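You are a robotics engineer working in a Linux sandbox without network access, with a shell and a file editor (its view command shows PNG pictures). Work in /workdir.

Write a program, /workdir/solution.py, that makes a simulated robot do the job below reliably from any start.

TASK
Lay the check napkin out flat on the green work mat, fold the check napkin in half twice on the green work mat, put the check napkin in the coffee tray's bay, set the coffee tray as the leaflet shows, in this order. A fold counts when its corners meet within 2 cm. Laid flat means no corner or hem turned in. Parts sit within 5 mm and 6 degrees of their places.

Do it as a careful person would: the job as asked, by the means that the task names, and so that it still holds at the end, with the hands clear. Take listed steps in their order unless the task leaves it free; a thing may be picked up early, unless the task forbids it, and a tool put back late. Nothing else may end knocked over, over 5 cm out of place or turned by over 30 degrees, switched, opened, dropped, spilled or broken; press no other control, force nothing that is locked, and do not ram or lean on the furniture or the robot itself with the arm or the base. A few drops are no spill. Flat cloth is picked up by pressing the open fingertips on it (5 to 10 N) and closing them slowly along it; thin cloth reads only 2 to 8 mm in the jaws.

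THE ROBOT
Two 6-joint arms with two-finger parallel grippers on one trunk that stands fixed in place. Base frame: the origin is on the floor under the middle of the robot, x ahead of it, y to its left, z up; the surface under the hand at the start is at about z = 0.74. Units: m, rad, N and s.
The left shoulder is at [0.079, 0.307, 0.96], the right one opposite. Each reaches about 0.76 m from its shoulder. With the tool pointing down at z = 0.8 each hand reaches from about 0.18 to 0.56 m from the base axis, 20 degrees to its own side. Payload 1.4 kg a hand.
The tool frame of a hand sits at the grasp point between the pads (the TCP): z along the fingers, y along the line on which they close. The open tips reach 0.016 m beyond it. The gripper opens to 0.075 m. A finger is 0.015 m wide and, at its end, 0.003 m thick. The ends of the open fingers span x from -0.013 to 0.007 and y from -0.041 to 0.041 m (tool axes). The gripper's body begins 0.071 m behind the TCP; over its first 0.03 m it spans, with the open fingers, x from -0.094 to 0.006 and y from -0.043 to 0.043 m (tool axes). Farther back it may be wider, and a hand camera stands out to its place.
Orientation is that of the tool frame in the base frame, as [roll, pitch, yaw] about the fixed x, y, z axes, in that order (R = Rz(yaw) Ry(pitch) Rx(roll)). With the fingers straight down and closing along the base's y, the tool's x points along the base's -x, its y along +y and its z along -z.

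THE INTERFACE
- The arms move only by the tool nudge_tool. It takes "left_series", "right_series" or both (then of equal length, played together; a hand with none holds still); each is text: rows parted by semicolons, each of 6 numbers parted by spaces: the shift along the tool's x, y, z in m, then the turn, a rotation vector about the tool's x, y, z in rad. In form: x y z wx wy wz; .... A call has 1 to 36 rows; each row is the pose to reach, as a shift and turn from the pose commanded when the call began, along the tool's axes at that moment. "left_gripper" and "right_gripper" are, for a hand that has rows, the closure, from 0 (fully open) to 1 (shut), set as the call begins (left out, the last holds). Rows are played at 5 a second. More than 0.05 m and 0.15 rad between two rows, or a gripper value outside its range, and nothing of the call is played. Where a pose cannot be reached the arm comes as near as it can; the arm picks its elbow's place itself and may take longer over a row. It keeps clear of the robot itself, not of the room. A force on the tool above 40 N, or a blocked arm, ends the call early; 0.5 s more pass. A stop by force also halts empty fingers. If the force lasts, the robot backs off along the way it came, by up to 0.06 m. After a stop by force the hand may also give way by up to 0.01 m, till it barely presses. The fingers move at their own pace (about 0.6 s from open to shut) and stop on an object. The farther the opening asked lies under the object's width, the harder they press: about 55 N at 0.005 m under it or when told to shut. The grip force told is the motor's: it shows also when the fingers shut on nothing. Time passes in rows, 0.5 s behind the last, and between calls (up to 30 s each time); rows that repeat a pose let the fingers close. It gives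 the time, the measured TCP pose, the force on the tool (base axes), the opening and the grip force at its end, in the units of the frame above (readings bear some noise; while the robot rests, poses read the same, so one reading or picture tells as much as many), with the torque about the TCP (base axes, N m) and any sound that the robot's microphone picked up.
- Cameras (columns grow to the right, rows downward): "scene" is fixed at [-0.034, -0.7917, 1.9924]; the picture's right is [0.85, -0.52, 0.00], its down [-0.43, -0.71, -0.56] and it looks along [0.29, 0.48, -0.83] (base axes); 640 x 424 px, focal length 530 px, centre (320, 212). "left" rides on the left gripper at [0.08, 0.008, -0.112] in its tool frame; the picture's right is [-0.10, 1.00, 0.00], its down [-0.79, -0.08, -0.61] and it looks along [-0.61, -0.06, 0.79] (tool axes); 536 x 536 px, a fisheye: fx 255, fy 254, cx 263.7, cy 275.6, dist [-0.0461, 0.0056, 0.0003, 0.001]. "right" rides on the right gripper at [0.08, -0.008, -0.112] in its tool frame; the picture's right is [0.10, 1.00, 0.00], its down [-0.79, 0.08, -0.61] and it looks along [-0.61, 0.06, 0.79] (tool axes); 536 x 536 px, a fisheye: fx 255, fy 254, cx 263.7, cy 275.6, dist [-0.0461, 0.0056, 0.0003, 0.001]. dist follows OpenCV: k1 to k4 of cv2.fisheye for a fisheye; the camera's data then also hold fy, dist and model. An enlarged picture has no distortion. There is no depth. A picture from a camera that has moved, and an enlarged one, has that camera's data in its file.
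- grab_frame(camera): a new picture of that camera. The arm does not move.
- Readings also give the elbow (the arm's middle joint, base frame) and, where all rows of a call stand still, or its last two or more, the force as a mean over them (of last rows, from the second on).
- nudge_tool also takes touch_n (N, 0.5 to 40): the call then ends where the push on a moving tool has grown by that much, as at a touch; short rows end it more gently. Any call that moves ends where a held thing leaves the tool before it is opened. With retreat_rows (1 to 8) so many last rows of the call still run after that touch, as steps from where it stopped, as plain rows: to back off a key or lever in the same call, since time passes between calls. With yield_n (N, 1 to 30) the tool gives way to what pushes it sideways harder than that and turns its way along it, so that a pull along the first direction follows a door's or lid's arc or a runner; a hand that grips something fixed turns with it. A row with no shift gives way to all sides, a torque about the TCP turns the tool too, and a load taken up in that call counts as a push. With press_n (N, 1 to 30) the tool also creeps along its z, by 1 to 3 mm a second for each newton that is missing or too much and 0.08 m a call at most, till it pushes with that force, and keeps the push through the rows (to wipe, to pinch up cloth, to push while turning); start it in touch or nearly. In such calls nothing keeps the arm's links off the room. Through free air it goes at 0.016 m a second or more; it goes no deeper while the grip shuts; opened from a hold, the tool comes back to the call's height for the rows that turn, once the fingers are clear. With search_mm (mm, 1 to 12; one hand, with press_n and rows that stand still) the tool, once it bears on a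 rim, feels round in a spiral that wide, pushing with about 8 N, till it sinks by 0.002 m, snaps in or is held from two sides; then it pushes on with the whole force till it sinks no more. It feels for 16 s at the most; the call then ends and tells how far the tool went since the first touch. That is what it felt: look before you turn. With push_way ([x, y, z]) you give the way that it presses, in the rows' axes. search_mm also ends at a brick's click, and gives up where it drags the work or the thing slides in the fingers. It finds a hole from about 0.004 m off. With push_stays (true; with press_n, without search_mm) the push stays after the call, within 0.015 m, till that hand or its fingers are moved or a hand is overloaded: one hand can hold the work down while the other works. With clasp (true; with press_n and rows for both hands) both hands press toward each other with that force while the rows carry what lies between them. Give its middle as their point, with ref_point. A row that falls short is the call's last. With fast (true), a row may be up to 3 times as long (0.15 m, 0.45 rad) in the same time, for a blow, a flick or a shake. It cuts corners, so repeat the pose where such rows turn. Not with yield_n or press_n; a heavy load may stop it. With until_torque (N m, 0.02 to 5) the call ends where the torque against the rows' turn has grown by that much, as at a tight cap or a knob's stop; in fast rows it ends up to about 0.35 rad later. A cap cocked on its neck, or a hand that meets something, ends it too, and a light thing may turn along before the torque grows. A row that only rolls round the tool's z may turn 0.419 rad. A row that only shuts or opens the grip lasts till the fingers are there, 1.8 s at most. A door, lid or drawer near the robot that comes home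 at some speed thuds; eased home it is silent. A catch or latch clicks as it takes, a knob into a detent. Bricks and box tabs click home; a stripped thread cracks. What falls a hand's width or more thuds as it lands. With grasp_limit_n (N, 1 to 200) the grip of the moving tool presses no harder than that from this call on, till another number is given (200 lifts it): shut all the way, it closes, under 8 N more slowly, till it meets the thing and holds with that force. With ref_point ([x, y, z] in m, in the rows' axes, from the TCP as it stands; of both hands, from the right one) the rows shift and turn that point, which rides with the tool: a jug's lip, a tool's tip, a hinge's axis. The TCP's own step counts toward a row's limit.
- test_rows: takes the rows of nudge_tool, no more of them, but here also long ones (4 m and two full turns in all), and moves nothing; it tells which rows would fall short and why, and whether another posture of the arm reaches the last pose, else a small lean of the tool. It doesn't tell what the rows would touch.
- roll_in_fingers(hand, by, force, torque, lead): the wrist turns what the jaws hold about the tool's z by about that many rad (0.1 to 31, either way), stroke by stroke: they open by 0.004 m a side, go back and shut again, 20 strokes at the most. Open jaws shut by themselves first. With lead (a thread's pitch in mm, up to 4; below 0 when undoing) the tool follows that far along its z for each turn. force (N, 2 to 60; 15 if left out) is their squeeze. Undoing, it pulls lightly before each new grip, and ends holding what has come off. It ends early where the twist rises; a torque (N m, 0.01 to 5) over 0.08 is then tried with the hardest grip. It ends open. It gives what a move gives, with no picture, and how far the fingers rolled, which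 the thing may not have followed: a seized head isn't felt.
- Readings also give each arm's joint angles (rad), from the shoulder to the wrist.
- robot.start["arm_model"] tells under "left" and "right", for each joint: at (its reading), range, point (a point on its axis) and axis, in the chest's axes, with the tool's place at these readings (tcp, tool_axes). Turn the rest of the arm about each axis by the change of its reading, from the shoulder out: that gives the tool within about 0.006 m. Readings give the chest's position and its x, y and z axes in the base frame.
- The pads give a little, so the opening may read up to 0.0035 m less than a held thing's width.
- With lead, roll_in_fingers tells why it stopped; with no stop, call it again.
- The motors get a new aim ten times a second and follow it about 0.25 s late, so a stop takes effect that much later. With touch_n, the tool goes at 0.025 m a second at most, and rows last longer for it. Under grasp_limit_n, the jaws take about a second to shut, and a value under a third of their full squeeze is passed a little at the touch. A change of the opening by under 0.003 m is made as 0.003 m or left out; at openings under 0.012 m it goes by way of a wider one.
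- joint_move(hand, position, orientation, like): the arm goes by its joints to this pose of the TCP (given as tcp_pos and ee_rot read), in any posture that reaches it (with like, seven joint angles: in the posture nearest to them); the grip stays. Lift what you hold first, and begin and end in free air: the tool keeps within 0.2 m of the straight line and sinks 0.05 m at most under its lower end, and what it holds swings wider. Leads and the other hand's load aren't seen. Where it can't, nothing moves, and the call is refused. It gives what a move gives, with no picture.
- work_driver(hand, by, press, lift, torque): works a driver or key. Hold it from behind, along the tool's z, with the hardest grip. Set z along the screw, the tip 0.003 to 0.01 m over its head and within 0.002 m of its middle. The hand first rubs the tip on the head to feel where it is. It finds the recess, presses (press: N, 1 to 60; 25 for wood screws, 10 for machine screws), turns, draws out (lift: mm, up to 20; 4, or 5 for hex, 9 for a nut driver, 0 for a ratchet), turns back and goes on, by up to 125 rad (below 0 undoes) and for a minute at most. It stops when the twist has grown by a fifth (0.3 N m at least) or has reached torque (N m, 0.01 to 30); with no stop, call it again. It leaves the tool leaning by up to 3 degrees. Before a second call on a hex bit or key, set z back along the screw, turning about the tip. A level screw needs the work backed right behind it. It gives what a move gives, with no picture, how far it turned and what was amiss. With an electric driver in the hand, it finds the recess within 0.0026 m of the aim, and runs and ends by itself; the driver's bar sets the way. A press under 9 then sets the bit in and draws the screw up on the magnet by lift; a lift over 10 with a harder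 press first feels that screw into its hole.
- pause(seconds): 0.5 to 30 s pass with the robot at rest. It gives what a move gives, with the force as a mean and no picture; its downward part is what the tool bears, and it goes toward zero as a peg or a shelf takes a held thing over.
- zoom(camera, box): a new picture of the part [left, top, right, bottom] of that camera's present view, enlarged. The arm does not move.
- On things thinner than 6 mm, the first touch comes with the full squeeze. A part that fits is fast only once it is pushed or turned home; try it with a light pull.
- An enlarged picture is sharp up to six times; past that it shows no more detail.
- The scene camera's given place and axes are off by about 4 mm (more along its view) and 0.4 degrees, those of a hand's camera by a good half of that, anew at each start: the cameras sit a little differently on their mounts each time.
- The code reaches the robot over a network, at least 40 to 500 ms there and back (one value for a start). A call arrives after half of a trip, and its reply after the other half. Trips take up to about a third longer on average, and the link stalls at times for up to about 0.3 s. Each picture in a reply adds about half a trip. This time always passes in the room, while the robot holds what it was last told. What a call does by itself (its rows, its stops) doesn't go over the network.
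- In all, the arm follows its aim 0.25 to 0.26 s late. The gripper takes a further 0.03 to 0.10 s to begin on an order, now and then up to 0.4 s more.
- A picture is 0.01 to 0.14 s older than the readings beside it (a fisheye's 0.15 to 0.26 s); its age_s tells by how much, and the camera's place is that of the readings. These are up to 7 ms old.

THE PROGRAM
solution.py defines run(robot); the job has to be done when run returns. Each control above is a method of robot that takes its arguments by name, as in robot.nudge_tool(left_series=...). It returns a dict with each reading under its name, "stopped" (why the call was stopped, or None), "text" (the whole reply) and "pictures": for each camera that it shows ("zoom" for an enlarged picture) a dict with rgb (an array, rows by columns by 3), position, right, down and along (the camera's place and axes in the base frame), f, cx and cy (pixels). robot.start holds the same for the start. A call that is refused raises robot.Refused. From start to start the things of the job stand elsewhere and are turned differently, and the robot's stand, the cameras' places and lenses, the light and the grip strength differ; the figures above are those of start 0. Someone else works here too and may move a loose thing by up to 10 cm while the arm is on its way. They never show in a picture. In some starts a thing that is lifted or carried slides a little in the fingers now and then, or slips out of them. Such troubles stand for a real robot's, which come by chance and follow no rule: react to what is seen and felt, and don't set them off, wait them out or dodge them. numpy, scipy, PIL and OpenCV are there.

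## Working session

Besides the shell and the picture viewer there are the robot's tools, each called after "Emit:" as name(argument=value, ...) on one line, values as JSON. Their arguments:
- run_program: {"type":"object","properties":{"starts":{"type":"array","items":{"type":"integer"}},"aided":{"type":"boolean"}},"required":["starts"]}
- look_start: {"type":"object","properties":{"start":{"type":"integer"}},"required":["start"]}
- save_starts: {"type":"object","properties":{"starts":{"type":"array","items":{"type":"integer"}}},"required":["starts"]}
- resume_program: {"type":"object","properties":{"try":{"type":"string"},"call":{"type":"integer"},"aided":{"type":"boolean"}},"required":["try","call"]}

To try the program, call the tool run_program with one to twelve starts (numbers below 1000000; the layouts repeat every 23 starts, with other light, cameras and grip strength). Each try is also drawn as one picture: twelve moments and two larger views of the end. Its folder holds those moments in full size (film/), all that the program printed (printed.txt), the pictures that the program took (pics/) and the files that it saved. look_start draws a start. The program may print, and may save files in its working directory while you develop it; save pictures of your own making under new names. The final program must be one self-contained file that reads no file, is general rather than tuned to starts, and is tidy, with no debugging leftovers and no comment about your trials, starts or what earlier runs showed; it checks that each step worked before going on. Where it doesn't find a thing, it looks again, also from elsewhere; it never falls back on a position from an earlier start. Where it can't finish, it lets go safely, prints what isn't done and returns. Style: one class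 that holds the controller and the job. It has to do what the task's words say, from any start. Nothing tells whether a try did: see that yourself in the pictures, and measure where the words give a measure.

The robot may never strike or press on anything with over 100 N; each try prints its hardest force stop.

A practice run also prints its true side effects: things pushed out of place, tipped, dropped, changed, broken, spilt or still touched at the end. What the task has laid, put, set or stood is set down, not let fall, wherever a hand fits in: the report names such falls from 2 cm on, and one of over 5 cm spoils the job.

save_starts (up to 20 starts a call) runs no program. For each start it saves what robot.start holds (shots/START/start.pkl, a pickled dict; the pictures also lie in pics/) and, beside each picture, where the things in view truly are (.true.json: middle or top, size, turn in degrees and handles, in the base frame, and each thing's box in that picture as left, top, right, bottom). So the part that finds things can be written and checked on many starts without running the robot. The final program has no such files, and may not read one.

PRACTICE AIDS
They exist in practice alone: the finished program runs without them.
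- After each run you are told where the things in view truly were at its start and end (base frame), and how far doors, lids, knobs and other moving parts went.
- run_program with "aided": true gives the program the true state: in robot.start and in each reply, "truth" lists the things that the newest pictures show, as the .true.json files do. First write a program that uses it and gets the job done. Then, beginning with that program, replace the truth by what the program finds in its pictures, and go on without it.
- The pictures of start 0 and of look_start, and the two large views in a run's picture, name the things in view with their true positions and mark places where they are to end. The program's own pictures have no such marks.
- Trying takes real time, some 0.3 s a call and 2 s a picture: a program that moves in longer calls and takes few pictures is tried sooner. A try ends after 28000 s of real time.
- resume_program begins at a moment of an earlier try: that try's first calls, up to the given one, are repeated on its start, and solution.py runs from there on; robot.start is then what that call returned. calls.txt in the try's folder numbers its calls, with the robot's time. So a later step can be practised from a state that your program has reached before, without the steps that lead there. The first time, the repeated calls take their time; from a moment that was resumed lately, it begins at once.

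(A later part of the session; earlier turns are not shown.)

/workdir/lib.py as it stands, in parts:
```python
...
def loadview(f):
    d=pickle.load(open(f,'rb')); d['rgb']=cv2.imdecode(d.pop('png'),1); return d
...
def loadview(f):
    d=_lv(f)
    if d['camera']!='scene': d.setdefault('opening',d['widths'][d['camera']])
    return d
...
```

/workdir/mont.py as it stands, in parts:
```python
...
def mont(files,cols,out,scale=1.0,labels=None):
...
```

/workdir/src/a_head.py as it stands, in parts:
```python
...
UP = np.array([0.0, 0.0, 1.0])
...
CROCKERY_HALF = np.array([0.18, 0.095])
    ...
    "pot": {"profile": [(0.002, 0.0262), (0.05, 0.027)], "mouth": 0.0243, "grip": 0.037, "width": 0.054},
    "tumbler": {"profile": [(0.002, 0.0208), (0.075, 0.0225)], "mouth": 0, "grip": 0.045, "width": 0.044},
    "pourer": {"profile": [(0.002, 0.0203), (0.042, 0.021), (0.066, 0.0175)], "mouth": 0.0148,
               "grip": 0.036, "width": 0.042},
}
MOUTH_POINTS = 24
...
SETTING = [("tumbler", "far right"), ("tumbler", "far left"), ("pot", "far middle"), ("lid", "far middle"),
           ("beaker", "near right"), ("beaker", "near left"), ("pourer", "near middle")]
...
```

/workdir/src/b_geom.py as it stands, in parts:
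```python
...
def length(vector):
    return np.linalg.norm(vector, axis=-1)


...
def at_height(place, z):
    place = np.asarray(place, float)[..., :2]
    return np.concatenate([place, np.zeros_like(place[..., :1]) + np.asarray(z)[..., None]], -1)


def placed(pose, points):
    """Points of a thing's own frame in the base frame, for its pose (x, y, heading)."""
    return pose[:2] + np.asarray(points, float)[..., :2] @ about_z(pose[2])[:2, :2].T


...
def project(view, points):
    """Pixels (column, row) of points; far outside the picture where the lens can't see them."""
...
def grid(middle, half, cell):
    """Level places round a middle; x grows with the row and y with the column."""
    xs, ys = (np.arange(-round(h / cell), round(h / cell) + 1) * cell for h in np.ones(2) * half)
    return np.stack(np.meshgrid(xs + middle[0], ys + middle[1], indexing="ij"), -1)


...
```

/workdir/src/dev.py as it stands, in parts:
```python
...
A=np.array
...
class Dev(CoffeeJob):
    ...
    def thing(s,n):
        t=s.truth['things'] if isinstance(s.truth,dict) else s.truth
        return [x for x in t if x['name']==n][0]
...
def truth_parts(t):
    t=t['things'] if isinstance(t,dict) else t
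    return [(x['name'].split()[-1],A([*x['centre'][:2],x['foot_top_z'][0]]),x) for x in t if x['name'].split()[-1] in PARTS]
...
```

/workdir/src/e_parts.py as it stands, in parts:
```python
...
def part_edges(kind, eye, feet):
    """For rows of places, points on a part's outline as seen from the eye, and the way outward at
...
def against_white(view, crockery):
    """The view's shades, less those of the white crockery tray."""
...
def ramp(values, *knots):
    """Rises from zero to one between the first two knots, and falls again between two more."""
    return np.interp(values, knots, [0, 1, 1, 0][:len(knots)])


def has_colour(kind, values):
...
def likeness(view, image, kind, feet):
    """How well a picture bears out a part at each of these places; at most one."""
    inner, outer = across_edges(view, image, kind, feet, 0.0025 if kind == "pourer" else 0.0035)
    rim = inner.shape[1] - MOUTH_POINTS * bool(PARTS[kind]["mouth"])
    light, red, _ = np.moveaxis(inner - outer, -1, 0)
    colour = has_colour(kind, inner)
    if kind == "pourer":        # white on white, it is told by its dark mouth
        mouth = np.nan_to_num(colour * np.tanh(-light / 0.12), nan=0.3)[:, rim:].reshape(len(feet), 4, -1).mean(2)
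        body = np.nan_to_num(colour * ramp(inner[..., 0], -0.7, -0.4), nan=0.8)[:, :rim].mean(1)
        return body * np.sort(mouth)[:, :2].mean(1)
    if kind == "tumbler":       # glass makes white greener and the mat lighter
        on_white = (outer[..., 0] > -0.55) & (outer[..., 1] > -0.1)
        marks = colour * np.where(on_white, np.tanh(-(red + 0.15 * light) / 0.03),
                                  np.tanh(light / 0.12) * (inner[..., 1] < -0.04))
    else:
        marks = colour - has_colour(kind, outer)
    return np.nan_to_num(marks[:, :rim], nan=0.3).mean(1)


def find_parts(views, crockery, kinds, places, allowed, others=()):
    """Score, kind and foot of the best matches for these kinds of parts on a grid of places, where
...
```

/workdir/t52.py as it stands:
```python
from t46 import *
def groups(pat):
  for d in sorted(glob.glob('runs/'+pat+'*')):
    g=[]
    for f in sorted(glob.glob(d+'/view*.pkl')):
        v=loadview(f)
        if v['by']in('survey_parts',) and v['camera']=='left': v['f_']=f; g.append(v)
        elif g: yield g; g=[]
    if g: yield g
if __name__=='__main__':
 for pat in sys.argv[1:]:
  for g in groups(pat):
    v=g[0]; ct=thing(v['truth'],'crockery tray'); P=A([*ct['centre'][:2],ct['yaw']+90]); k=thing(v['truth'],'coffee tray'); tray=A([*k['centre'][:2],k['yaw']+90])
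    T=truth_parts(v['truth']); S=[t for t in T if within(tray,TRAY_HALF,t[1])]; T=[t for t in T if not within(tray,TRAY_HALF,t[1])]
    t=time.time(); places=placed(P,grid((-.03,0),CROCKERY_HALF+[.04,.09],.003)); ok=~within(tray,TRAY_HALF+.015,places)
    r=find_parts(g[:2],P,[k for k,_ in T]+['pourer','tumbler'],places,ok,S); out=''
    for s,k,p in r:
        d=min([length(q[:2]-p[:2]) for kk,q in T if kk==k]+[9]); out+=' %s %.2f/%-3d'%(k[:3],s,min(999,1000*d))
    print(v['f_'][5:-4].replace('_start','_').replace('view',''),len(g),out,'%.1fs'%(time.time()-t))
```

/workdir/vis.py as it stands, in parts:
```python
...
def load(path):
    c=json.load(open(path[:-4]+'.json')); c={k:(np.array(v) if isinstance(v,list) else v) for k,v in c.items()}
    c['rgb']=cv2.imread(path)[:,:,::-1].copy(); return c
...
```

```bash
cd /workdir; python3 t52.py 092 2>&1 | cut -c1-200; cat t46.py | head -30; cat vs.py
```

```text
092_10/013 2  bea 0.91/3   bea 0.87/2   lid 0.95/2   pot 0.64/0   tum 0.74/0   tum 0.70/1   tum 0.41/76  pou 0.33/118 pou 0.30/182 1.7s
092_17/013 2  bea 0.83/2   bea 0.79/1   lid 0.99/2   pot 0.61/3   tum 0.59/1   tum 0.56/0   tum 0.36/255 pou 0.48/56  pou 0.40/3   1.5s
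092_17/018 1  bea 0.81/2   bea 0.66/4   lid 1.00/2   pot 0.71/5   tum 0.70/0   tum 0.40/181 pou 0.63/54  pou 0.58/3   0.4s
092_17/022 2  bea 0.84/2   bea 0.71/4   lid 0.98/2   pot 0.58/3   tum 0.36/999 pou 0.63/1   pou 0.41/60  1.6s
092_17/027 1  bea 0.80/2   bea 0.63/3   lid 1.00/2   tum 0.39/999 pou 0.68/54  pou 0.54/3   0.5s
092_17/031 1  bea 0.93/2   bea 0.71/1   tum 0.43/999 pou 0.63/54  pou 0.59/3   0.5s
092_17/035 1  bea 0.89/2   tum 0.37/999 pou 0.69/53  pou 0.27/19  0.6s
092_17/039 2  tum 0.32/999 pou 0.40/60  pou 0.28/23  1.6s
092_3/013 2  bea 0.93/4   bea 0.77/1   lid 0.98/2   pot 0.71/3   tum 0.63/5   tum 0.60/1   tum 0.49/174 pou 0.66/4   pou 0.37/56  1.8s
092_6/013 2  bea 0.89/2   bea 0.81/1   lid 1.00/2   pot 0.67/4   tum 0.56/3   tum 0.52/5   tum 0.37/38  pou 0.35/108 pou 0.32/173 1.4s
from lib import *
import time,sys
def truth_parts(t):
    t=t['things'] if isinstance(t,dict) else t
    return [(x['name'].split()[-1],A([*x['centre'][:2],x['foot_top_z'][0]])) for x in t if x['name'].split()[-1] in PARTS]
if __name__=='__main__':
  for f in json.load(open('crockviews.json')):
    v=loadview(f); ct=thing(v['truth'],'crockery tray'); P=A([*ct['centre'][:2],ct['yaw']+90]); T=truth_parts(v['truth'])
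    t=time.time(); places=placed(P,grid((0,0),CROCKERY_HALF+.08,.003).reshape(-1,2))
    r=find_parts(v,P,[k for k,_ in SETTING]+['pourer','tumbler'],places); out=''
    for s,k,p in r:
        d=min([length(q[:2]-p[:2]) for kk,q in T if kk==k]+[9]); out+=' %s %.2f/%-3d'%(k[:3],s,min(999,1000*d))
    print(f[5:-4].ljust(22),out,'%.1fs'%(time.time()-t))
from lib import *
import sys,os
cols=int(sys.argv[1]); ims=[];L=[]
for a in sys.argv[2:]:
    r,vs=a.split(':'); d=glob.glob('runs/'+r+'*')[0]
    for n in vs.split(','):
        v=loadview('%s/view%03d.pkl'%(d,int(n))); ims.append(np.ascontiguousarray(v['rgb'][::-1,::-1,::-1])); L.append(r+':'+n)
mont(ims,cols,'v/a.png',float(os.environ.get('K',.7)),L)
```

```bash
cd /workdir; K=.9 python3 vs.py 3 092_start10:13,14 092_start17:13,39 092_start6:13,14
```

```text
(no output)
```

View /workdir/v/a.png

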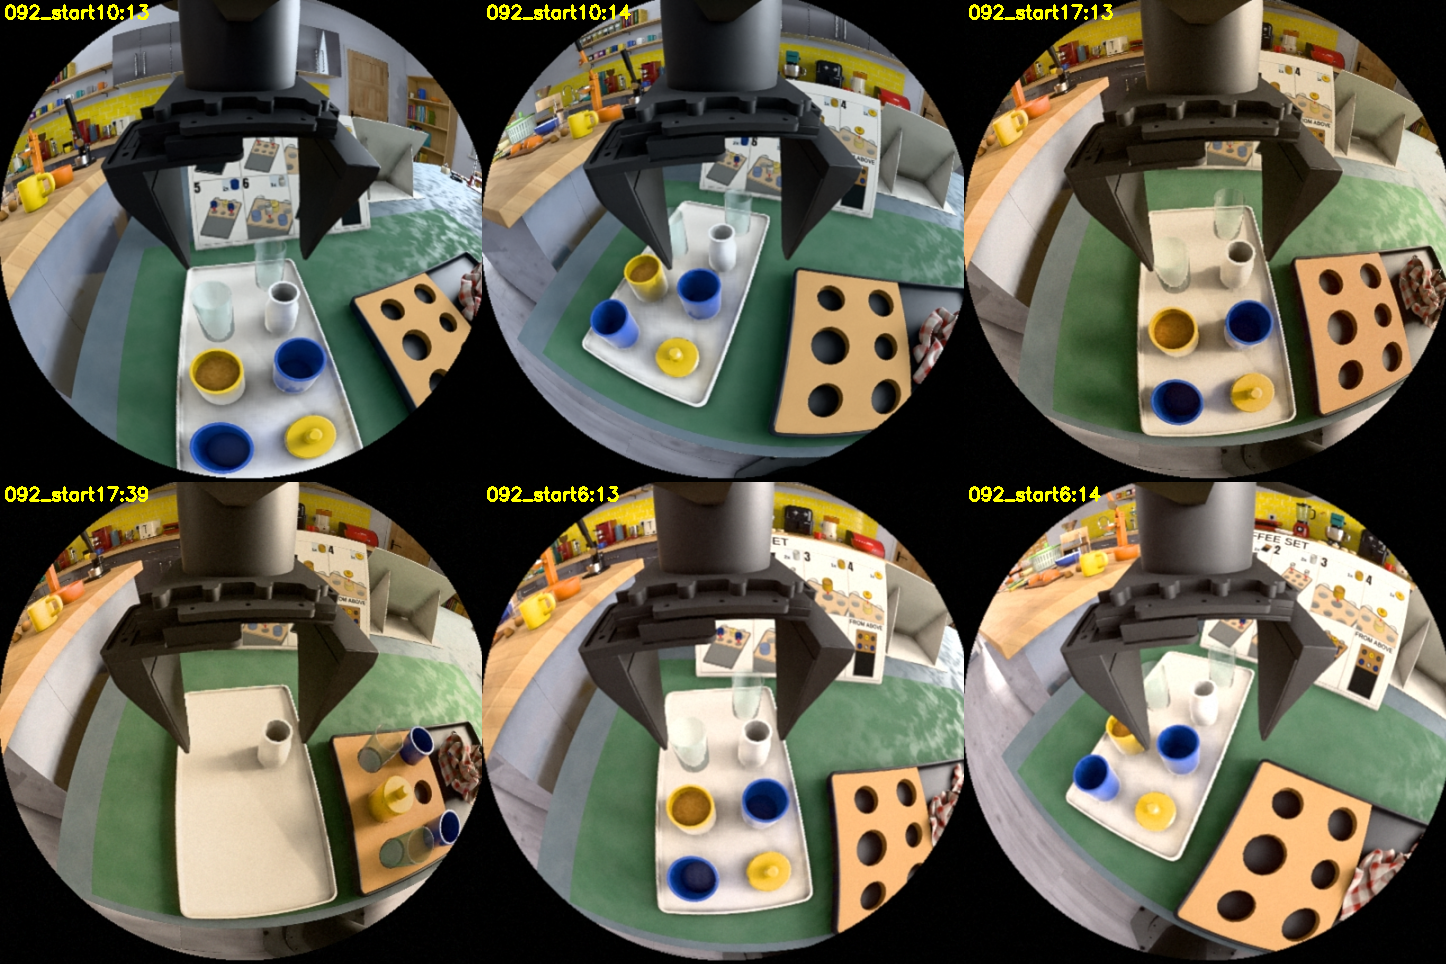

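```bash
cd /workdir; cat > t53.py <<'E'
from t52 import *
ims=[];L=[]
for a in sys.argv[1:]:
    r,vs=a.split(':'); d=glob.glob('runs/'+r+'*')[0]
    for n in vs.split(','):
        v=loadview('%s/view%03d.pkl'%(d,int(n))); ct=thing(v['truth'],'crockery tray'); P=A([*ct['centre'][:2],ct['yaw']+90])
        p=[p for k,p in truth_parts(v['truth']) if k=='pourer'][0]; im=against_white(v,P)
        pl=grid(p,.08,.002); feet=at_height(pl,p[2]).reshape(-1,3); s=likeness(v,im,'pourer',feet); b=feet[s.argmax()]
        near=length(feet-p)<.007; bn=feet[near][s[near].argmax()]
        print(a,n,'best %.2f'%s.max(),(1000*(b-p)).round(),'near %.2f'%s[near].max(),(1000*(bn-p)).round())
        c=project(v,p+.04*UP); K=5; x0,y0=(c-50).astype(int); crop=cv2.resize(v['rgb'][y0:y0+100,x0:x0+100,::-1],None,fx=K,fy=K,interpolation=cv2.INTER_CUBIC)
        for q,col in((bn,(0,0,255)),(b,(255,0,0))):
            for x in project(v,part_edges('pourer',v['position'],q[None])[0][0]): cv2.circle(crop,tuple(np.rint((x-[x0,y0]+.5)*K-.5).astype(int).tolist()),2,col,-1)
        ims.append(np.ascontiguousarray(crop[::-1,::-1])); L.append(r+':'+n)
mont(ims,3,'v/a.png',.9,L)
E
python3 t53.py 092_start10:13,14 092_start17:13,39 092_start6:13,14
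```

```text
092_start10:13,14 13 best 0.92 [-4. -2.  0.] near 0.92 [-4. -2.  0.]
092_start10:13,14 14 best 0.96 [-6. -2.  0.] near 0.96 [-6. -2.  0.]
092_start17:13,39 13 best 0.79 [-8.  0.  0.] near 0.42 [-6.  2.  0.]
092_start17:13,39 39 best 0.71 [-38.  40.   0.] near 0.65 [-4.  2.  0.]
092_start6:13,14 13 best 0.99 [-4.  0.  0.] near 0.99 [-4.  0.  0.]
092_start6:13,14 14 best 0.94 [-2. -2.  0.] near 0.94 [-2. -2.  0.]
```

View /workdir/v/a.png

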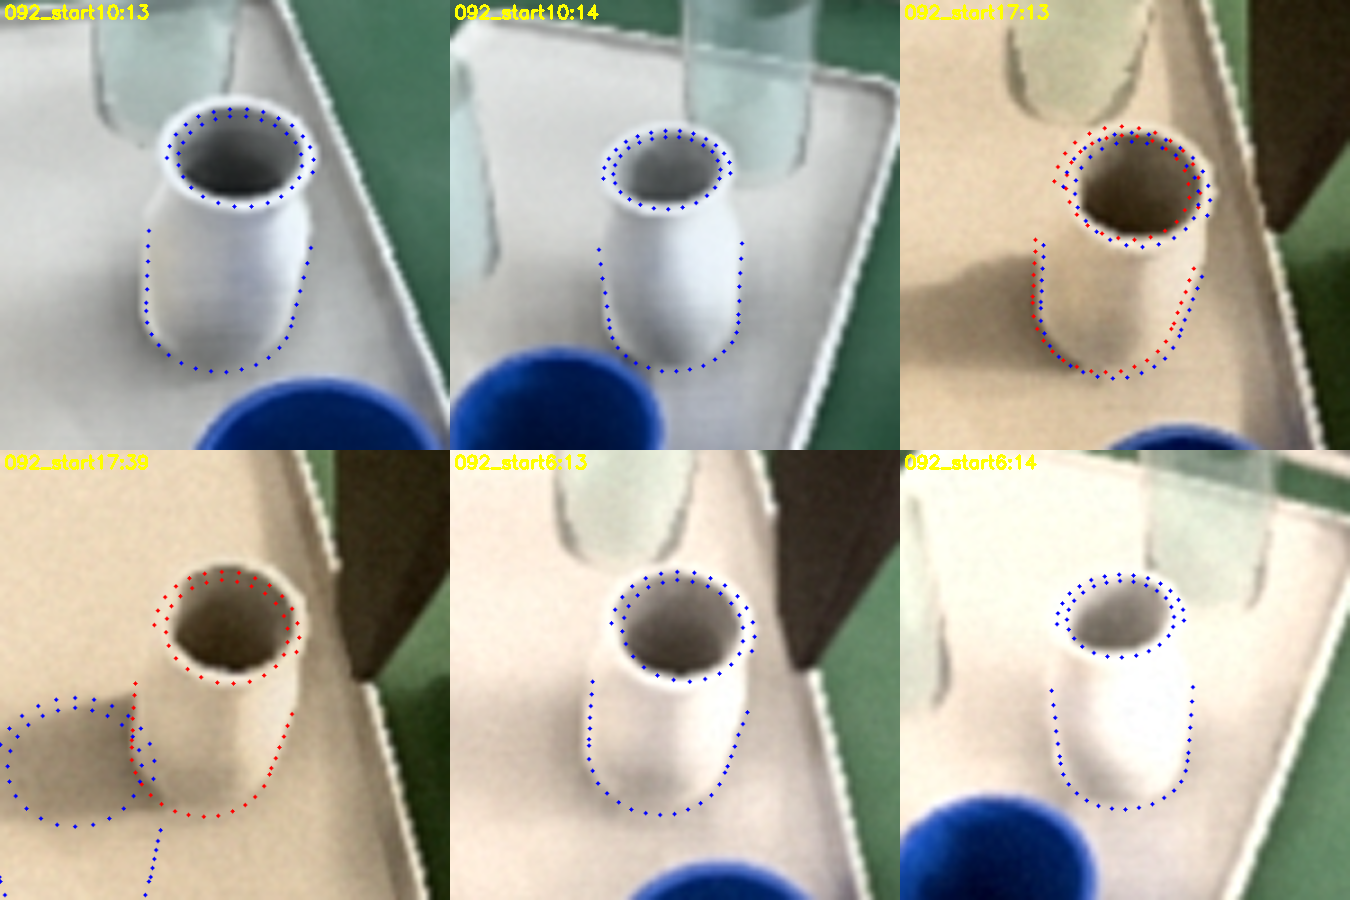

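```bash
cd /workdir; cp -r src src_bak7; python3 - <<'E'
import re
p='src/a_head.py'; s=open(p).read()
s=s.replace('''    "tumbler": {"profile": [(0.002, 0.0208), (0.075, 0.0225)], "mouth": 0, "grip": 0.045, "width": 0.044},
    "pourer": {"profile": [(0.002, 0.0203), (0.042, 0.021), (0.066, 0.0175)], "mouth": 0.0148,
               "grip": 0.036, "width": 0.042},
''','''    "pourer": {"profile": [(0.002, 0.0203), (0.042, 0.021), (0.066, 0.0172)], "mouth": 0.0137,
               "grip": 0.036, "width": 0.042},
    "tumbler": {"profile": [(0.002, 0.0208), (0.075, 0.0225)], "mouth": 0, "grip": 0.045, "width": 0.044},
''')
open(p,'w').write(s)
p='src/e_parts.py'; s=open(p).read()
s=s.replace('''0.0025 if kind == "pourer" else 0.0035)''','''0.002 if kind == "pourer" else 0.0035)''')
s=s.replace('''        mouth = np.nan_to_num(colour * np.tanh(-light / 0.12), nan=0.3)[:, rim:].reshape(len(feet), 4, -1).mean(2)
''','''        mouth = np.tanh(-light / 0.2) * ramp(outer[..., 0], -0.5, -0.2) * has_colour(kind, outer)
        mouth = np.nan_to_num(mouth, nan=0.3)[:, rim:].reshape(len(feet), 4, -1).mean(2)
''')
open(p,'w').write(s)
E
python3 t52.py 092 091 2>&1 | cut -c1-200
cat > t54.py <<'E'
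from t52 import *
for f in json.load(open('crockviews.json')):
    v=loadview(f); ct=thing(v['truth'],'crockery tray'); P=A([*ct['centre'][:2],ct['yaw']+90]); T=truth_parts(v['truth'])
    t=time.time(); places=placed(P,grid((0,0),CROCKERY_HALF+[.02,.05],.003))
    r=find_parts([v],P,[k for k,_ in SETTING]+['pourer','tumbler'],places,np.ones(places.shape[:2],bool)); out=''
    for s,k,p in r:
        d=min([length(q[:2]-p[:2]) for kk,q in T if kk==k]+[9]); out+=' %s %.2f/%-3d'%(k[:3],s,min(999,1000*d))
    print(f[5:-4].replace('_start','_').replace('view','').ljust(11),out,'%.1fs'%(time.time()-t))
E
python3 t54.py
```

```text
092_10/013 2  bea 0.91/3   bea 0.87/2   lid 0.95/2   pot 0.64/0   pou 0.84/4   pou 0.27/184 tum 0.74/0   tum 0.73/3   tum 0.38/41  2.0s
092_17/013 2  bea 0.83/2   bea 0.79/1   lid 0.99/2   pot 0.61/3   pou 0.65/3   pou 0.31/56  tum 0.57/1   tum 0.47/0   tum 0.36/255 1.8s
092_17/018 1  bea 0.81/2   bea 0.66/4   lid 1.00/2   pot 0.71/5   pou 0.74/1   pou 0.30/92  tum 0.43/5   tum 0.40/181 0.6s
092_17/022 2  bea 0.84/2   bea 0.71/4   lid 0.98/2   pot 0.58/3   pou 0.58/1   pou 0.27/58  tum 0.36/999 1.9s
092_17/027 1  bea 0.80/2   bea 0.63/3   lid 1.00/2   pou 0.64/1   pou 0.29/54  tum 0.38/999 0.6s
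092_17/031 1  bea 0.93/2   bea 0.71/1   pou 0.41/1   pou 0.30/54  tum 0.43/999 0.6s
092_17/035 1  bea 0.89/2   pou 0.72/1   pou 0.32/53  tum 0.34/999 0.4s
092_17/039 2  pou 0.63/1   pou 0.26/60  tum 0.31/999 1.2s
092_3/013 2  bea 0.93/4   bea 0.77/1   lid 0.98/2   pot 0.71/3   pou 0.68/4   pou 0.27/171 tum 0.62/5   tum 0.60/1   tum 0.35/238 1.3s
092_6/013 2  bea 0.89/2   bea 0.81/1   lid 1.00/2   pot 0.67/4   pou 0.85/2   pou 0.34/81  tum 0.56/3   tum 0.34/45  tum 0.32/178 1.0s
091_6/013 4  bea 0.91/2   bea 0.85/1   lid 0.99/2   pot 0.62/4   pou 0.80/2   pou 0.34/84  tum 0.55/3   tum 0.32/43  tum 0.31/43  1.1s
091_6/020 1  bea 0.90/2   bea 0.19/72  lid 0.96/2   pot 0.71/2   pou 0.28/168 pou 0.28/43  tum 0.56/2   tum 0.42/237 0.3s
008_3/007    bea 0.81/9   bea 0.80/7   lid 1.00/10  pot 0.64/9   pou 0.85/7   pou 0.27/130 tum 0.74/8   tum 0.72/7   tum 0.43/37  0.6s
009_0/006    bea 0.83/11  bea 0.78/9   lid 1.00/10  pot 0.74/10  pou 0.90/15  pou 0.27/223 tum 0.82/15  tum 0.71/15  tum 0.61/32  0.6s
009_14/006   bea 0.81/6   bea 0.78/7   lid 0.94/7   pot 0.81/11  pou 0.91/7   pou 0.28/38  tum 0.86/9   tum 0.50/41  tum 0.48/95  0.6s
009_19/006   bea 0.78/6   bea 0.71/5   lid 0.93/6   pot 0.75/6   pou 0.81/1   pou 0.27/210 tum 0.71/6   tum 0.51/13  tum 0.42/38  0.5s
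009_5/006    bea 0.94/6   bea 0.67/7   lid 0.99/6   pot 0.77/8   pou 0.75/1   pou 0.30/134 tum 0.90/8   tum 0.84/3   tum 0.55/46  0.6s
016_0/006    bea 0.87/9   bea 0.84/8   lid 1.00/10  pot 0.77/9   pou 0.88/12  pou 0.28/135 tum 0.74/15  tum 0.68/12  tum 0.63/38  0.6s
016_12/006   bea 0.79/3   bea 0.66/4   lid 0.99/1   pot 0.63/6   pou 0.68/3   pou 0.28/146 tum 0.79/8   tum 0.75/4   tum 0.72/240 0.6s
016_12/007   bea 0.70/1   bea 0.60/6   lid 1.00/1   pot 0.72/4   pou 0.81/0   pou 0.31/113 tum 0.69/4   tum 0.66/3   tum 0.58/210 0.6s
016_14/006   bea 0.86/6   bea 0.81/7   lid 0.95/7   pot 0.82/11  pou 0.87/7   pou 0.28/45  tum 0.84/9   tum 0.47/41  tum 0.45/95  0.6s
016_19/006   bea 0.78/6   bea 0.73/5   lid 0.91/3   pot 0.76/6   pou 0.86/1   pou 0.27/95  tum 0.72/3   tum 0.45/61  tum 0.43/41  0.5s
019_0/006    bea 0.84/8   bea 0.83/9   lid 1.00/10  pot 0.78/10  pou 0.91/12  pou 0.28/137 tum 0.73/18  tum 0.72/12  tum 0.62/32  0.5s
019_14/006   bea 0.85/6   bea 0.79/7   lid 0.97/7   pot 0.81/11  pou 0.89/7   pou 0.28/36  tum 0.80/9   tum 0.43/128 tum 0.42/17  0.6s
019_3/006    bea 0.82/9   bea 0.82/7   lid 0.98/7   pot 0.67/12  pou 0.87/7   pou 0.27/153 tum 0.78/8   tum 0.74/8   tum 0.54/44  0.6s
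019_6/006    bea 0.90/10  bea 0.83/4   lid 0.99/5   pot 0.69/6   pou 0.81/6   pou 0.28/198 tum 0.58/13  tum 0.50/3   tum 0.45/44  0.7s
056_3/006    bea 0.81/7   bea 0.78/7   lid 1.00/5   pot 0.68/8   pou 0.84/1   pou 0.28/148 tum 0.74/7   tum 0.74/2   tum 0.45/42  0.6s
064_0/006    bea 0.89/4   bea 0.83/2   lid 1.00/4   pot 0.79/5   pou 0.92/6   pou 0.28/139 tum 0.72/7   tum 0.72/6   tum 0.66/40  0.5s
064_14/006   bea 0.86/6   bea 0.78/7   lid 0.96/7   pot 0.80/9   pou 0.91/4   pou 0.29/212 tum 0.85/6   tum 0.48/41  tum 0.48/41  0.6s
064_17/006   bea 0.76/5   bea 0.69/5   lid 0.99/8   pot 0.68/5   pou 0.87/4   pou 0.32/199 tum 0.80/6   tum 0.54/7   tum 0.48/39  0.6s
064_6/006    bea 0.93/4   bea 0.85/4   lid 1.00/3   pot 0.69/4   pou 0.80/4   pou 0.28/199 tum 0.77/2   tum 0.69/4   tum 0.53/39  0.7s
065_0/006    bea 0.87/5   bea 0.87/4   lid 0.99/8   pot 0.78/5   pou 0.87/8   pou 0.28/134 tum 0.70/6   tum 0.69/6   tum 0.63/40  0.5s
065_17/006   bea 0.76/5   bea 0.73/5   lid 1.00/5   pot 0.69/5   pou 0.83/5   pou 0.35/198 tum 0.80/5   tum 0.56/7   tum 0.42/47  0.6s
065_3/006    bea 0.83/7   bea 0.83/7   lid 0.99/5   pot 0.70/8   pou 0.88/3   pou 0.27/147 tum 0.77/7   tum 0.72/2   tum 0.46/42  0.6s
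065_6/006    bea 0.89/4   bea 0.82/4   lid 1.00/3   pot 0.70/4   pou 0.79/4   pou 0.39/72  tum 0.78/2   tum 0.52/81  tum 0.51/43  0.6s
082_1/006    bea 0.95/5   bea 0.88/7   lid 1.00/6   pot 0.73/8   pou 0.82/7   pou 0.28/204 tum 0.46/7   tum 0.43/6   tum 0.43/240 0.5s
082_2/006    bea 0.91/2   bea 0.75/2   lid 1.00/3   pot 0.72/3   pou 0.91/7   pou 0.31/207 tum 0.84/4   tum 0.66/3   tum 0.59/46  0.6s
082_4/006    bea 0.92/3   bea 0.84/1   lid 1.00/1   pot 0.72/2   pou 0.69/3   pou 0.28/57  tum 0.77/2   tum 0.42/5   tum 0.41/130 0.8s
082_5/006    bea 0.91/6   bea 0.67/7   lid 0.96/6   pot 0.76/11  pou 0.75/3   pou 0.29/132 tum 0.90/8   tum 0.86/6   tum 0.55/46  0.5s
082_7/006    bea 0.86/3   bea 0.85/5   lid 0.95/3   pot 0.74/5   pou 0.82/3   pou 0.28/144 tum 0.84/2   tum 0.76/2   tum 0.45/41  0.5s
```

```bash
cd /workdir; for s in 10 17; do echo == $s; grep -A60 -m1 "^PLAN" runs/092_start$s*/log.txt | grep -v "SIGHT\|view" | cut -c1-150 | head -32; done; grep -h "^PLAN\|^CARRY" runs/092_start17*/log.txt
```

```text
== 10
PLAN tumbler 40 [(16, np.int64(10), 14), (-12, np.int64(0), 14)]
  take_part<set_part c54 t 96.3 143 l [0.668 0.364 0.854] err [ 2. -1.  9.] F [1.0, -0.2, 1.0] w 0.075 0.1
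CLOSE tumbler [6.2 1.2 0. ]
  take_part<set_part c58 t 99.5 147 l [0.67  0.364 0.777] err [-1. -2. -1.] F [0.8, 0.2, 0.0] w 0.064 0.0
  settle<take_part c59 t 100.3 148 l [0.67  0.367 0.772] err [-2.  1. -6.] F [-3.2, 0.5, 0.6] w 0.064 0.0
  settle<take_part c60 t 101.2 149 l [0.67  0.367 0.773] err [-1.  1. -5.] F [3.1, 0.3, -0.6] w 0.064 0.1
  settle<take_part c61 t 102.1 149 l [0.671 0.367 0.773] err [-1.  1. -4.] F [-1.6, -0.3, 0.2] w 0.064 0.0
  jaws<take_part c62 t 104.0 151 l [0.671 0.368 0.774] err [-1.  1. -3.] F [1.9, 0.3, -0.3] w 0.0432 29.3
GRIP tumbler 0.0432
CARRY tumbler 0.033 0.022
  carry_part<set_part c63 t 105.1 153 l [0.666 0.367 0.789] err [ -5.  -0. -14.] F [-0.9, -0.2, -1.2] w 0.0432 29.3
  carry_part<set_part c64 t 107.5 158 l [0.521 0.199 0.788] err [-13.   3. -14.] F [-0.9, 1.5, -1.3] w 0.043 28.9
END Traceback (most recent call last):
  File "solution.py", line 1767, in guarded
    try: f()
         ~^^
  File "solution.py", line 1792, in f
    while j.done<7: j.set_part(); j.save('p%d'%j.done)
                    ~~~~~~~~~~^^
  File "solution.py", line 1658, in set_part
    self.seat_part(kind, hole, offset)
    ~~~~~~~~~~~~~~^^^^^^^^^^^^^^^^^^^^
  File "solution.py", line 1628, in seat_part
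    seat, offset = self.sight_seat(kind, hole, offset)
                   ~~~~~~~~~~~~~~~^^^^^^^^^^^^^^^^^^^^
  File "solution.py", line 1612, in sight_seat
    raise Trouble("the coffee tray has moved")
<run_path>.Trouble: the coffee tray has moved

== 17
PLAN tumbler 15 [(-7, np.int64(0), 14), (-28, np.int64(0), 14)]
  take_part<set_part c50 t 91.3 148 l [0.58  0.24  0.843] err [-2.  0. -2.] F [0.3, 0.3, 0.9] w 0.075 0.1
CLOSE tumbler [3.1 1.5 0. ]
  take_part<set_part c52 t 93.1 151 l [0.585 0.242 0.775] err [ 0.  1. -1.] F [1.7, -1.3, 0.3] w 0.0639 0.0
  jaws<take_part c53 t 94.7 153 l [0.584 0.242 0.773] err [-0.  1. -2.] F [1.4, -0.3, 2.1] w 0.0441 33.3
GRIP tumbler 0.0441
CARRY tumbler 0.033 0.019
  carry_part<set_part c54 t 95.7 154 l [0.579 0.243 0.792] err [-5.  1. -9.] F [-2.0, 0.5, -3.1] w 0.0441 33.8
  carry_part<set_part c55 t 98.1 156 l [0.466 0.085 0.797] err [-3. -0. -4.] F [1.0, -0.6, -1.5] w 0.0441 33.4
SEAT tumbler share 0.99 miss 0.16 [ 1.3 -0.2  2.4] [ 0.1  0.1 -0. ]
  seat_part<set_part c57 t 99.2 159 l [0.465 0.085 0.793] err [-5.  0. -3.] F [-2.2, 1.5, 0.0] w 0.0441 33.5
  settle<seat_part c58 t 100.0 160 l [0.468 0.087 0.793] err [-2.  2. -2.] F [-2.5, 2.0, -0.7] w 0.0441 33.3
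  settle<seat_part c59 t 100.8 161 l [0.47  0.086 0.795] err [-0.  1. -0.] F [1.4, -1.2, -0.5] w 0.0441 33.9
  seat_part<set_part c60 t 101.5 161 l [0.474 0.084 0.794] err [ 4. -1.  3.] F [-0.8, 0.5, -1.0] w 0.0441 33.1
  settle<seat_part c61 t 102.3 162 l [0.469 0.085 0.79 ] err [-1. -0. -1.] F [-0.5, 0.4, -1.1] w 0.0441 34.0
  settle<seat_part c62 t 103.2 163 l [0.47  0.085 0.789] err [-0.  0. -2.] F [1.1, -1.3, 0.7] w 0.0441 33.4
  settle<seat_part c63 t 104.0 164 l [0.468 0.086 0.788] err [-2.  1. -3.] F [1.0, -0.8, -1.3] w 0.0441 33.8
N over tumbler [-2.   1.4 11.4] true [-1. -0. 11.] tilt 1 F [1.0, -0.8, -1.3] w 0.0441
  seat_part<set_part c64 t 105.6 166 l [0.469 0.085 0.775] err [-1.  0.  0.] F [-0.2, 0.5, 3.6] w 0.0441 33.4
N down tumbler [-1.   0.3 -1.6] true [-0. -1.  0.] tilt 0 F [-0.2, 0.5, 3.6] w 0.0441
  jaws<set_part c65 t 106.8 167 l [0.469 0.085 0.775] err [-1.  0.  0.] F [0.2, 0.0, 1.7] w 0.0552 0.0
  set_part<f c66 t 108.4 168 l [0.469 0.085 0.853] err [-1.  0. -2.] F [-0.7, 0.3, -1.2] w 0.0552 0.1
N set tumbler [0. 0. 0.] true [-0. -0.  0.] tilt 0 F [-0.7, 0.3, -1.2] w 0.0552
SAVED p1 call 67 clock 108.4
  survey_parts<set_part c68 t 110.7 171 l [0.424 0.274 0.909] err [-1.  1. -1.] F [-0.8, 0.3, -1.2] w 0.075 0.0
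  survey_parts<set_part c68 t 110.7 171 r [ 0.257 -0.439  0.969] err [ 0. -1. -1.] F [-0.5, 1.0, -0.9] w 0.0297 0.0
PLAN tumbler 0 [(3, np.int64(0), 14), (-40, np.int64(0), 14)]
  take_part<set_part c70 t 114.1 176 l [0.488 0.32  0.843] err [-0. -0. -2.] F [0.2, -0.9, 0.3] w 0.075 0.0
CLOSE tumbler [1.6 2.8 0. ]
  take_part<set_part c72 t 115.9 179 l [0.49  0.323 0.776] err [ 0.  0. -0.] F [0.7, 0.0, 1.5] w 0.0639 0.1
  jaws<take_part c73 t 117.4 180 l [0.489 0.323 0.773] err [-1.  1. -3.] F [1.3, 0.1, 2.3] w 0.0447 33.5
GRIP tumbler 0.0447
PLAN tumbler 15 [(-7, np.int64(0), 14), (-28, np.int64(0), 14)]
CARRY tumbler 0.033 0.019
PLAN tumbler 0 [(3, np.int64(0), 14), (-40, np.int64(0), 14)]
CARRY tumbler 0.073 0.013
PLAN pot 0 [(2, np.int64(0), 14), (-93, np.int64(-60), 13)]
CARRY pot 0.073 0.016
PLAN lid 0 [(-46, np.int64(-30), 14), (-33, np.int64(0), 14)]
CARRY lid 0.077 0.019
PLAN beaker 15 [(-11, np.int64(0), 14), (-37, np.int64(0), 14)]
CARRY beaker 0.093 0.012
PLAN beaker 0 [(2, np.int64(0), 14), (-50, np.int64(0), 14)]
CARRY beaker 0.093 0.012
PLAN pourer 0 [(-8, np.int64(0), 14), (-82, np.int64(-40), 14)]
CARRY pourer 0.093 0.012
```

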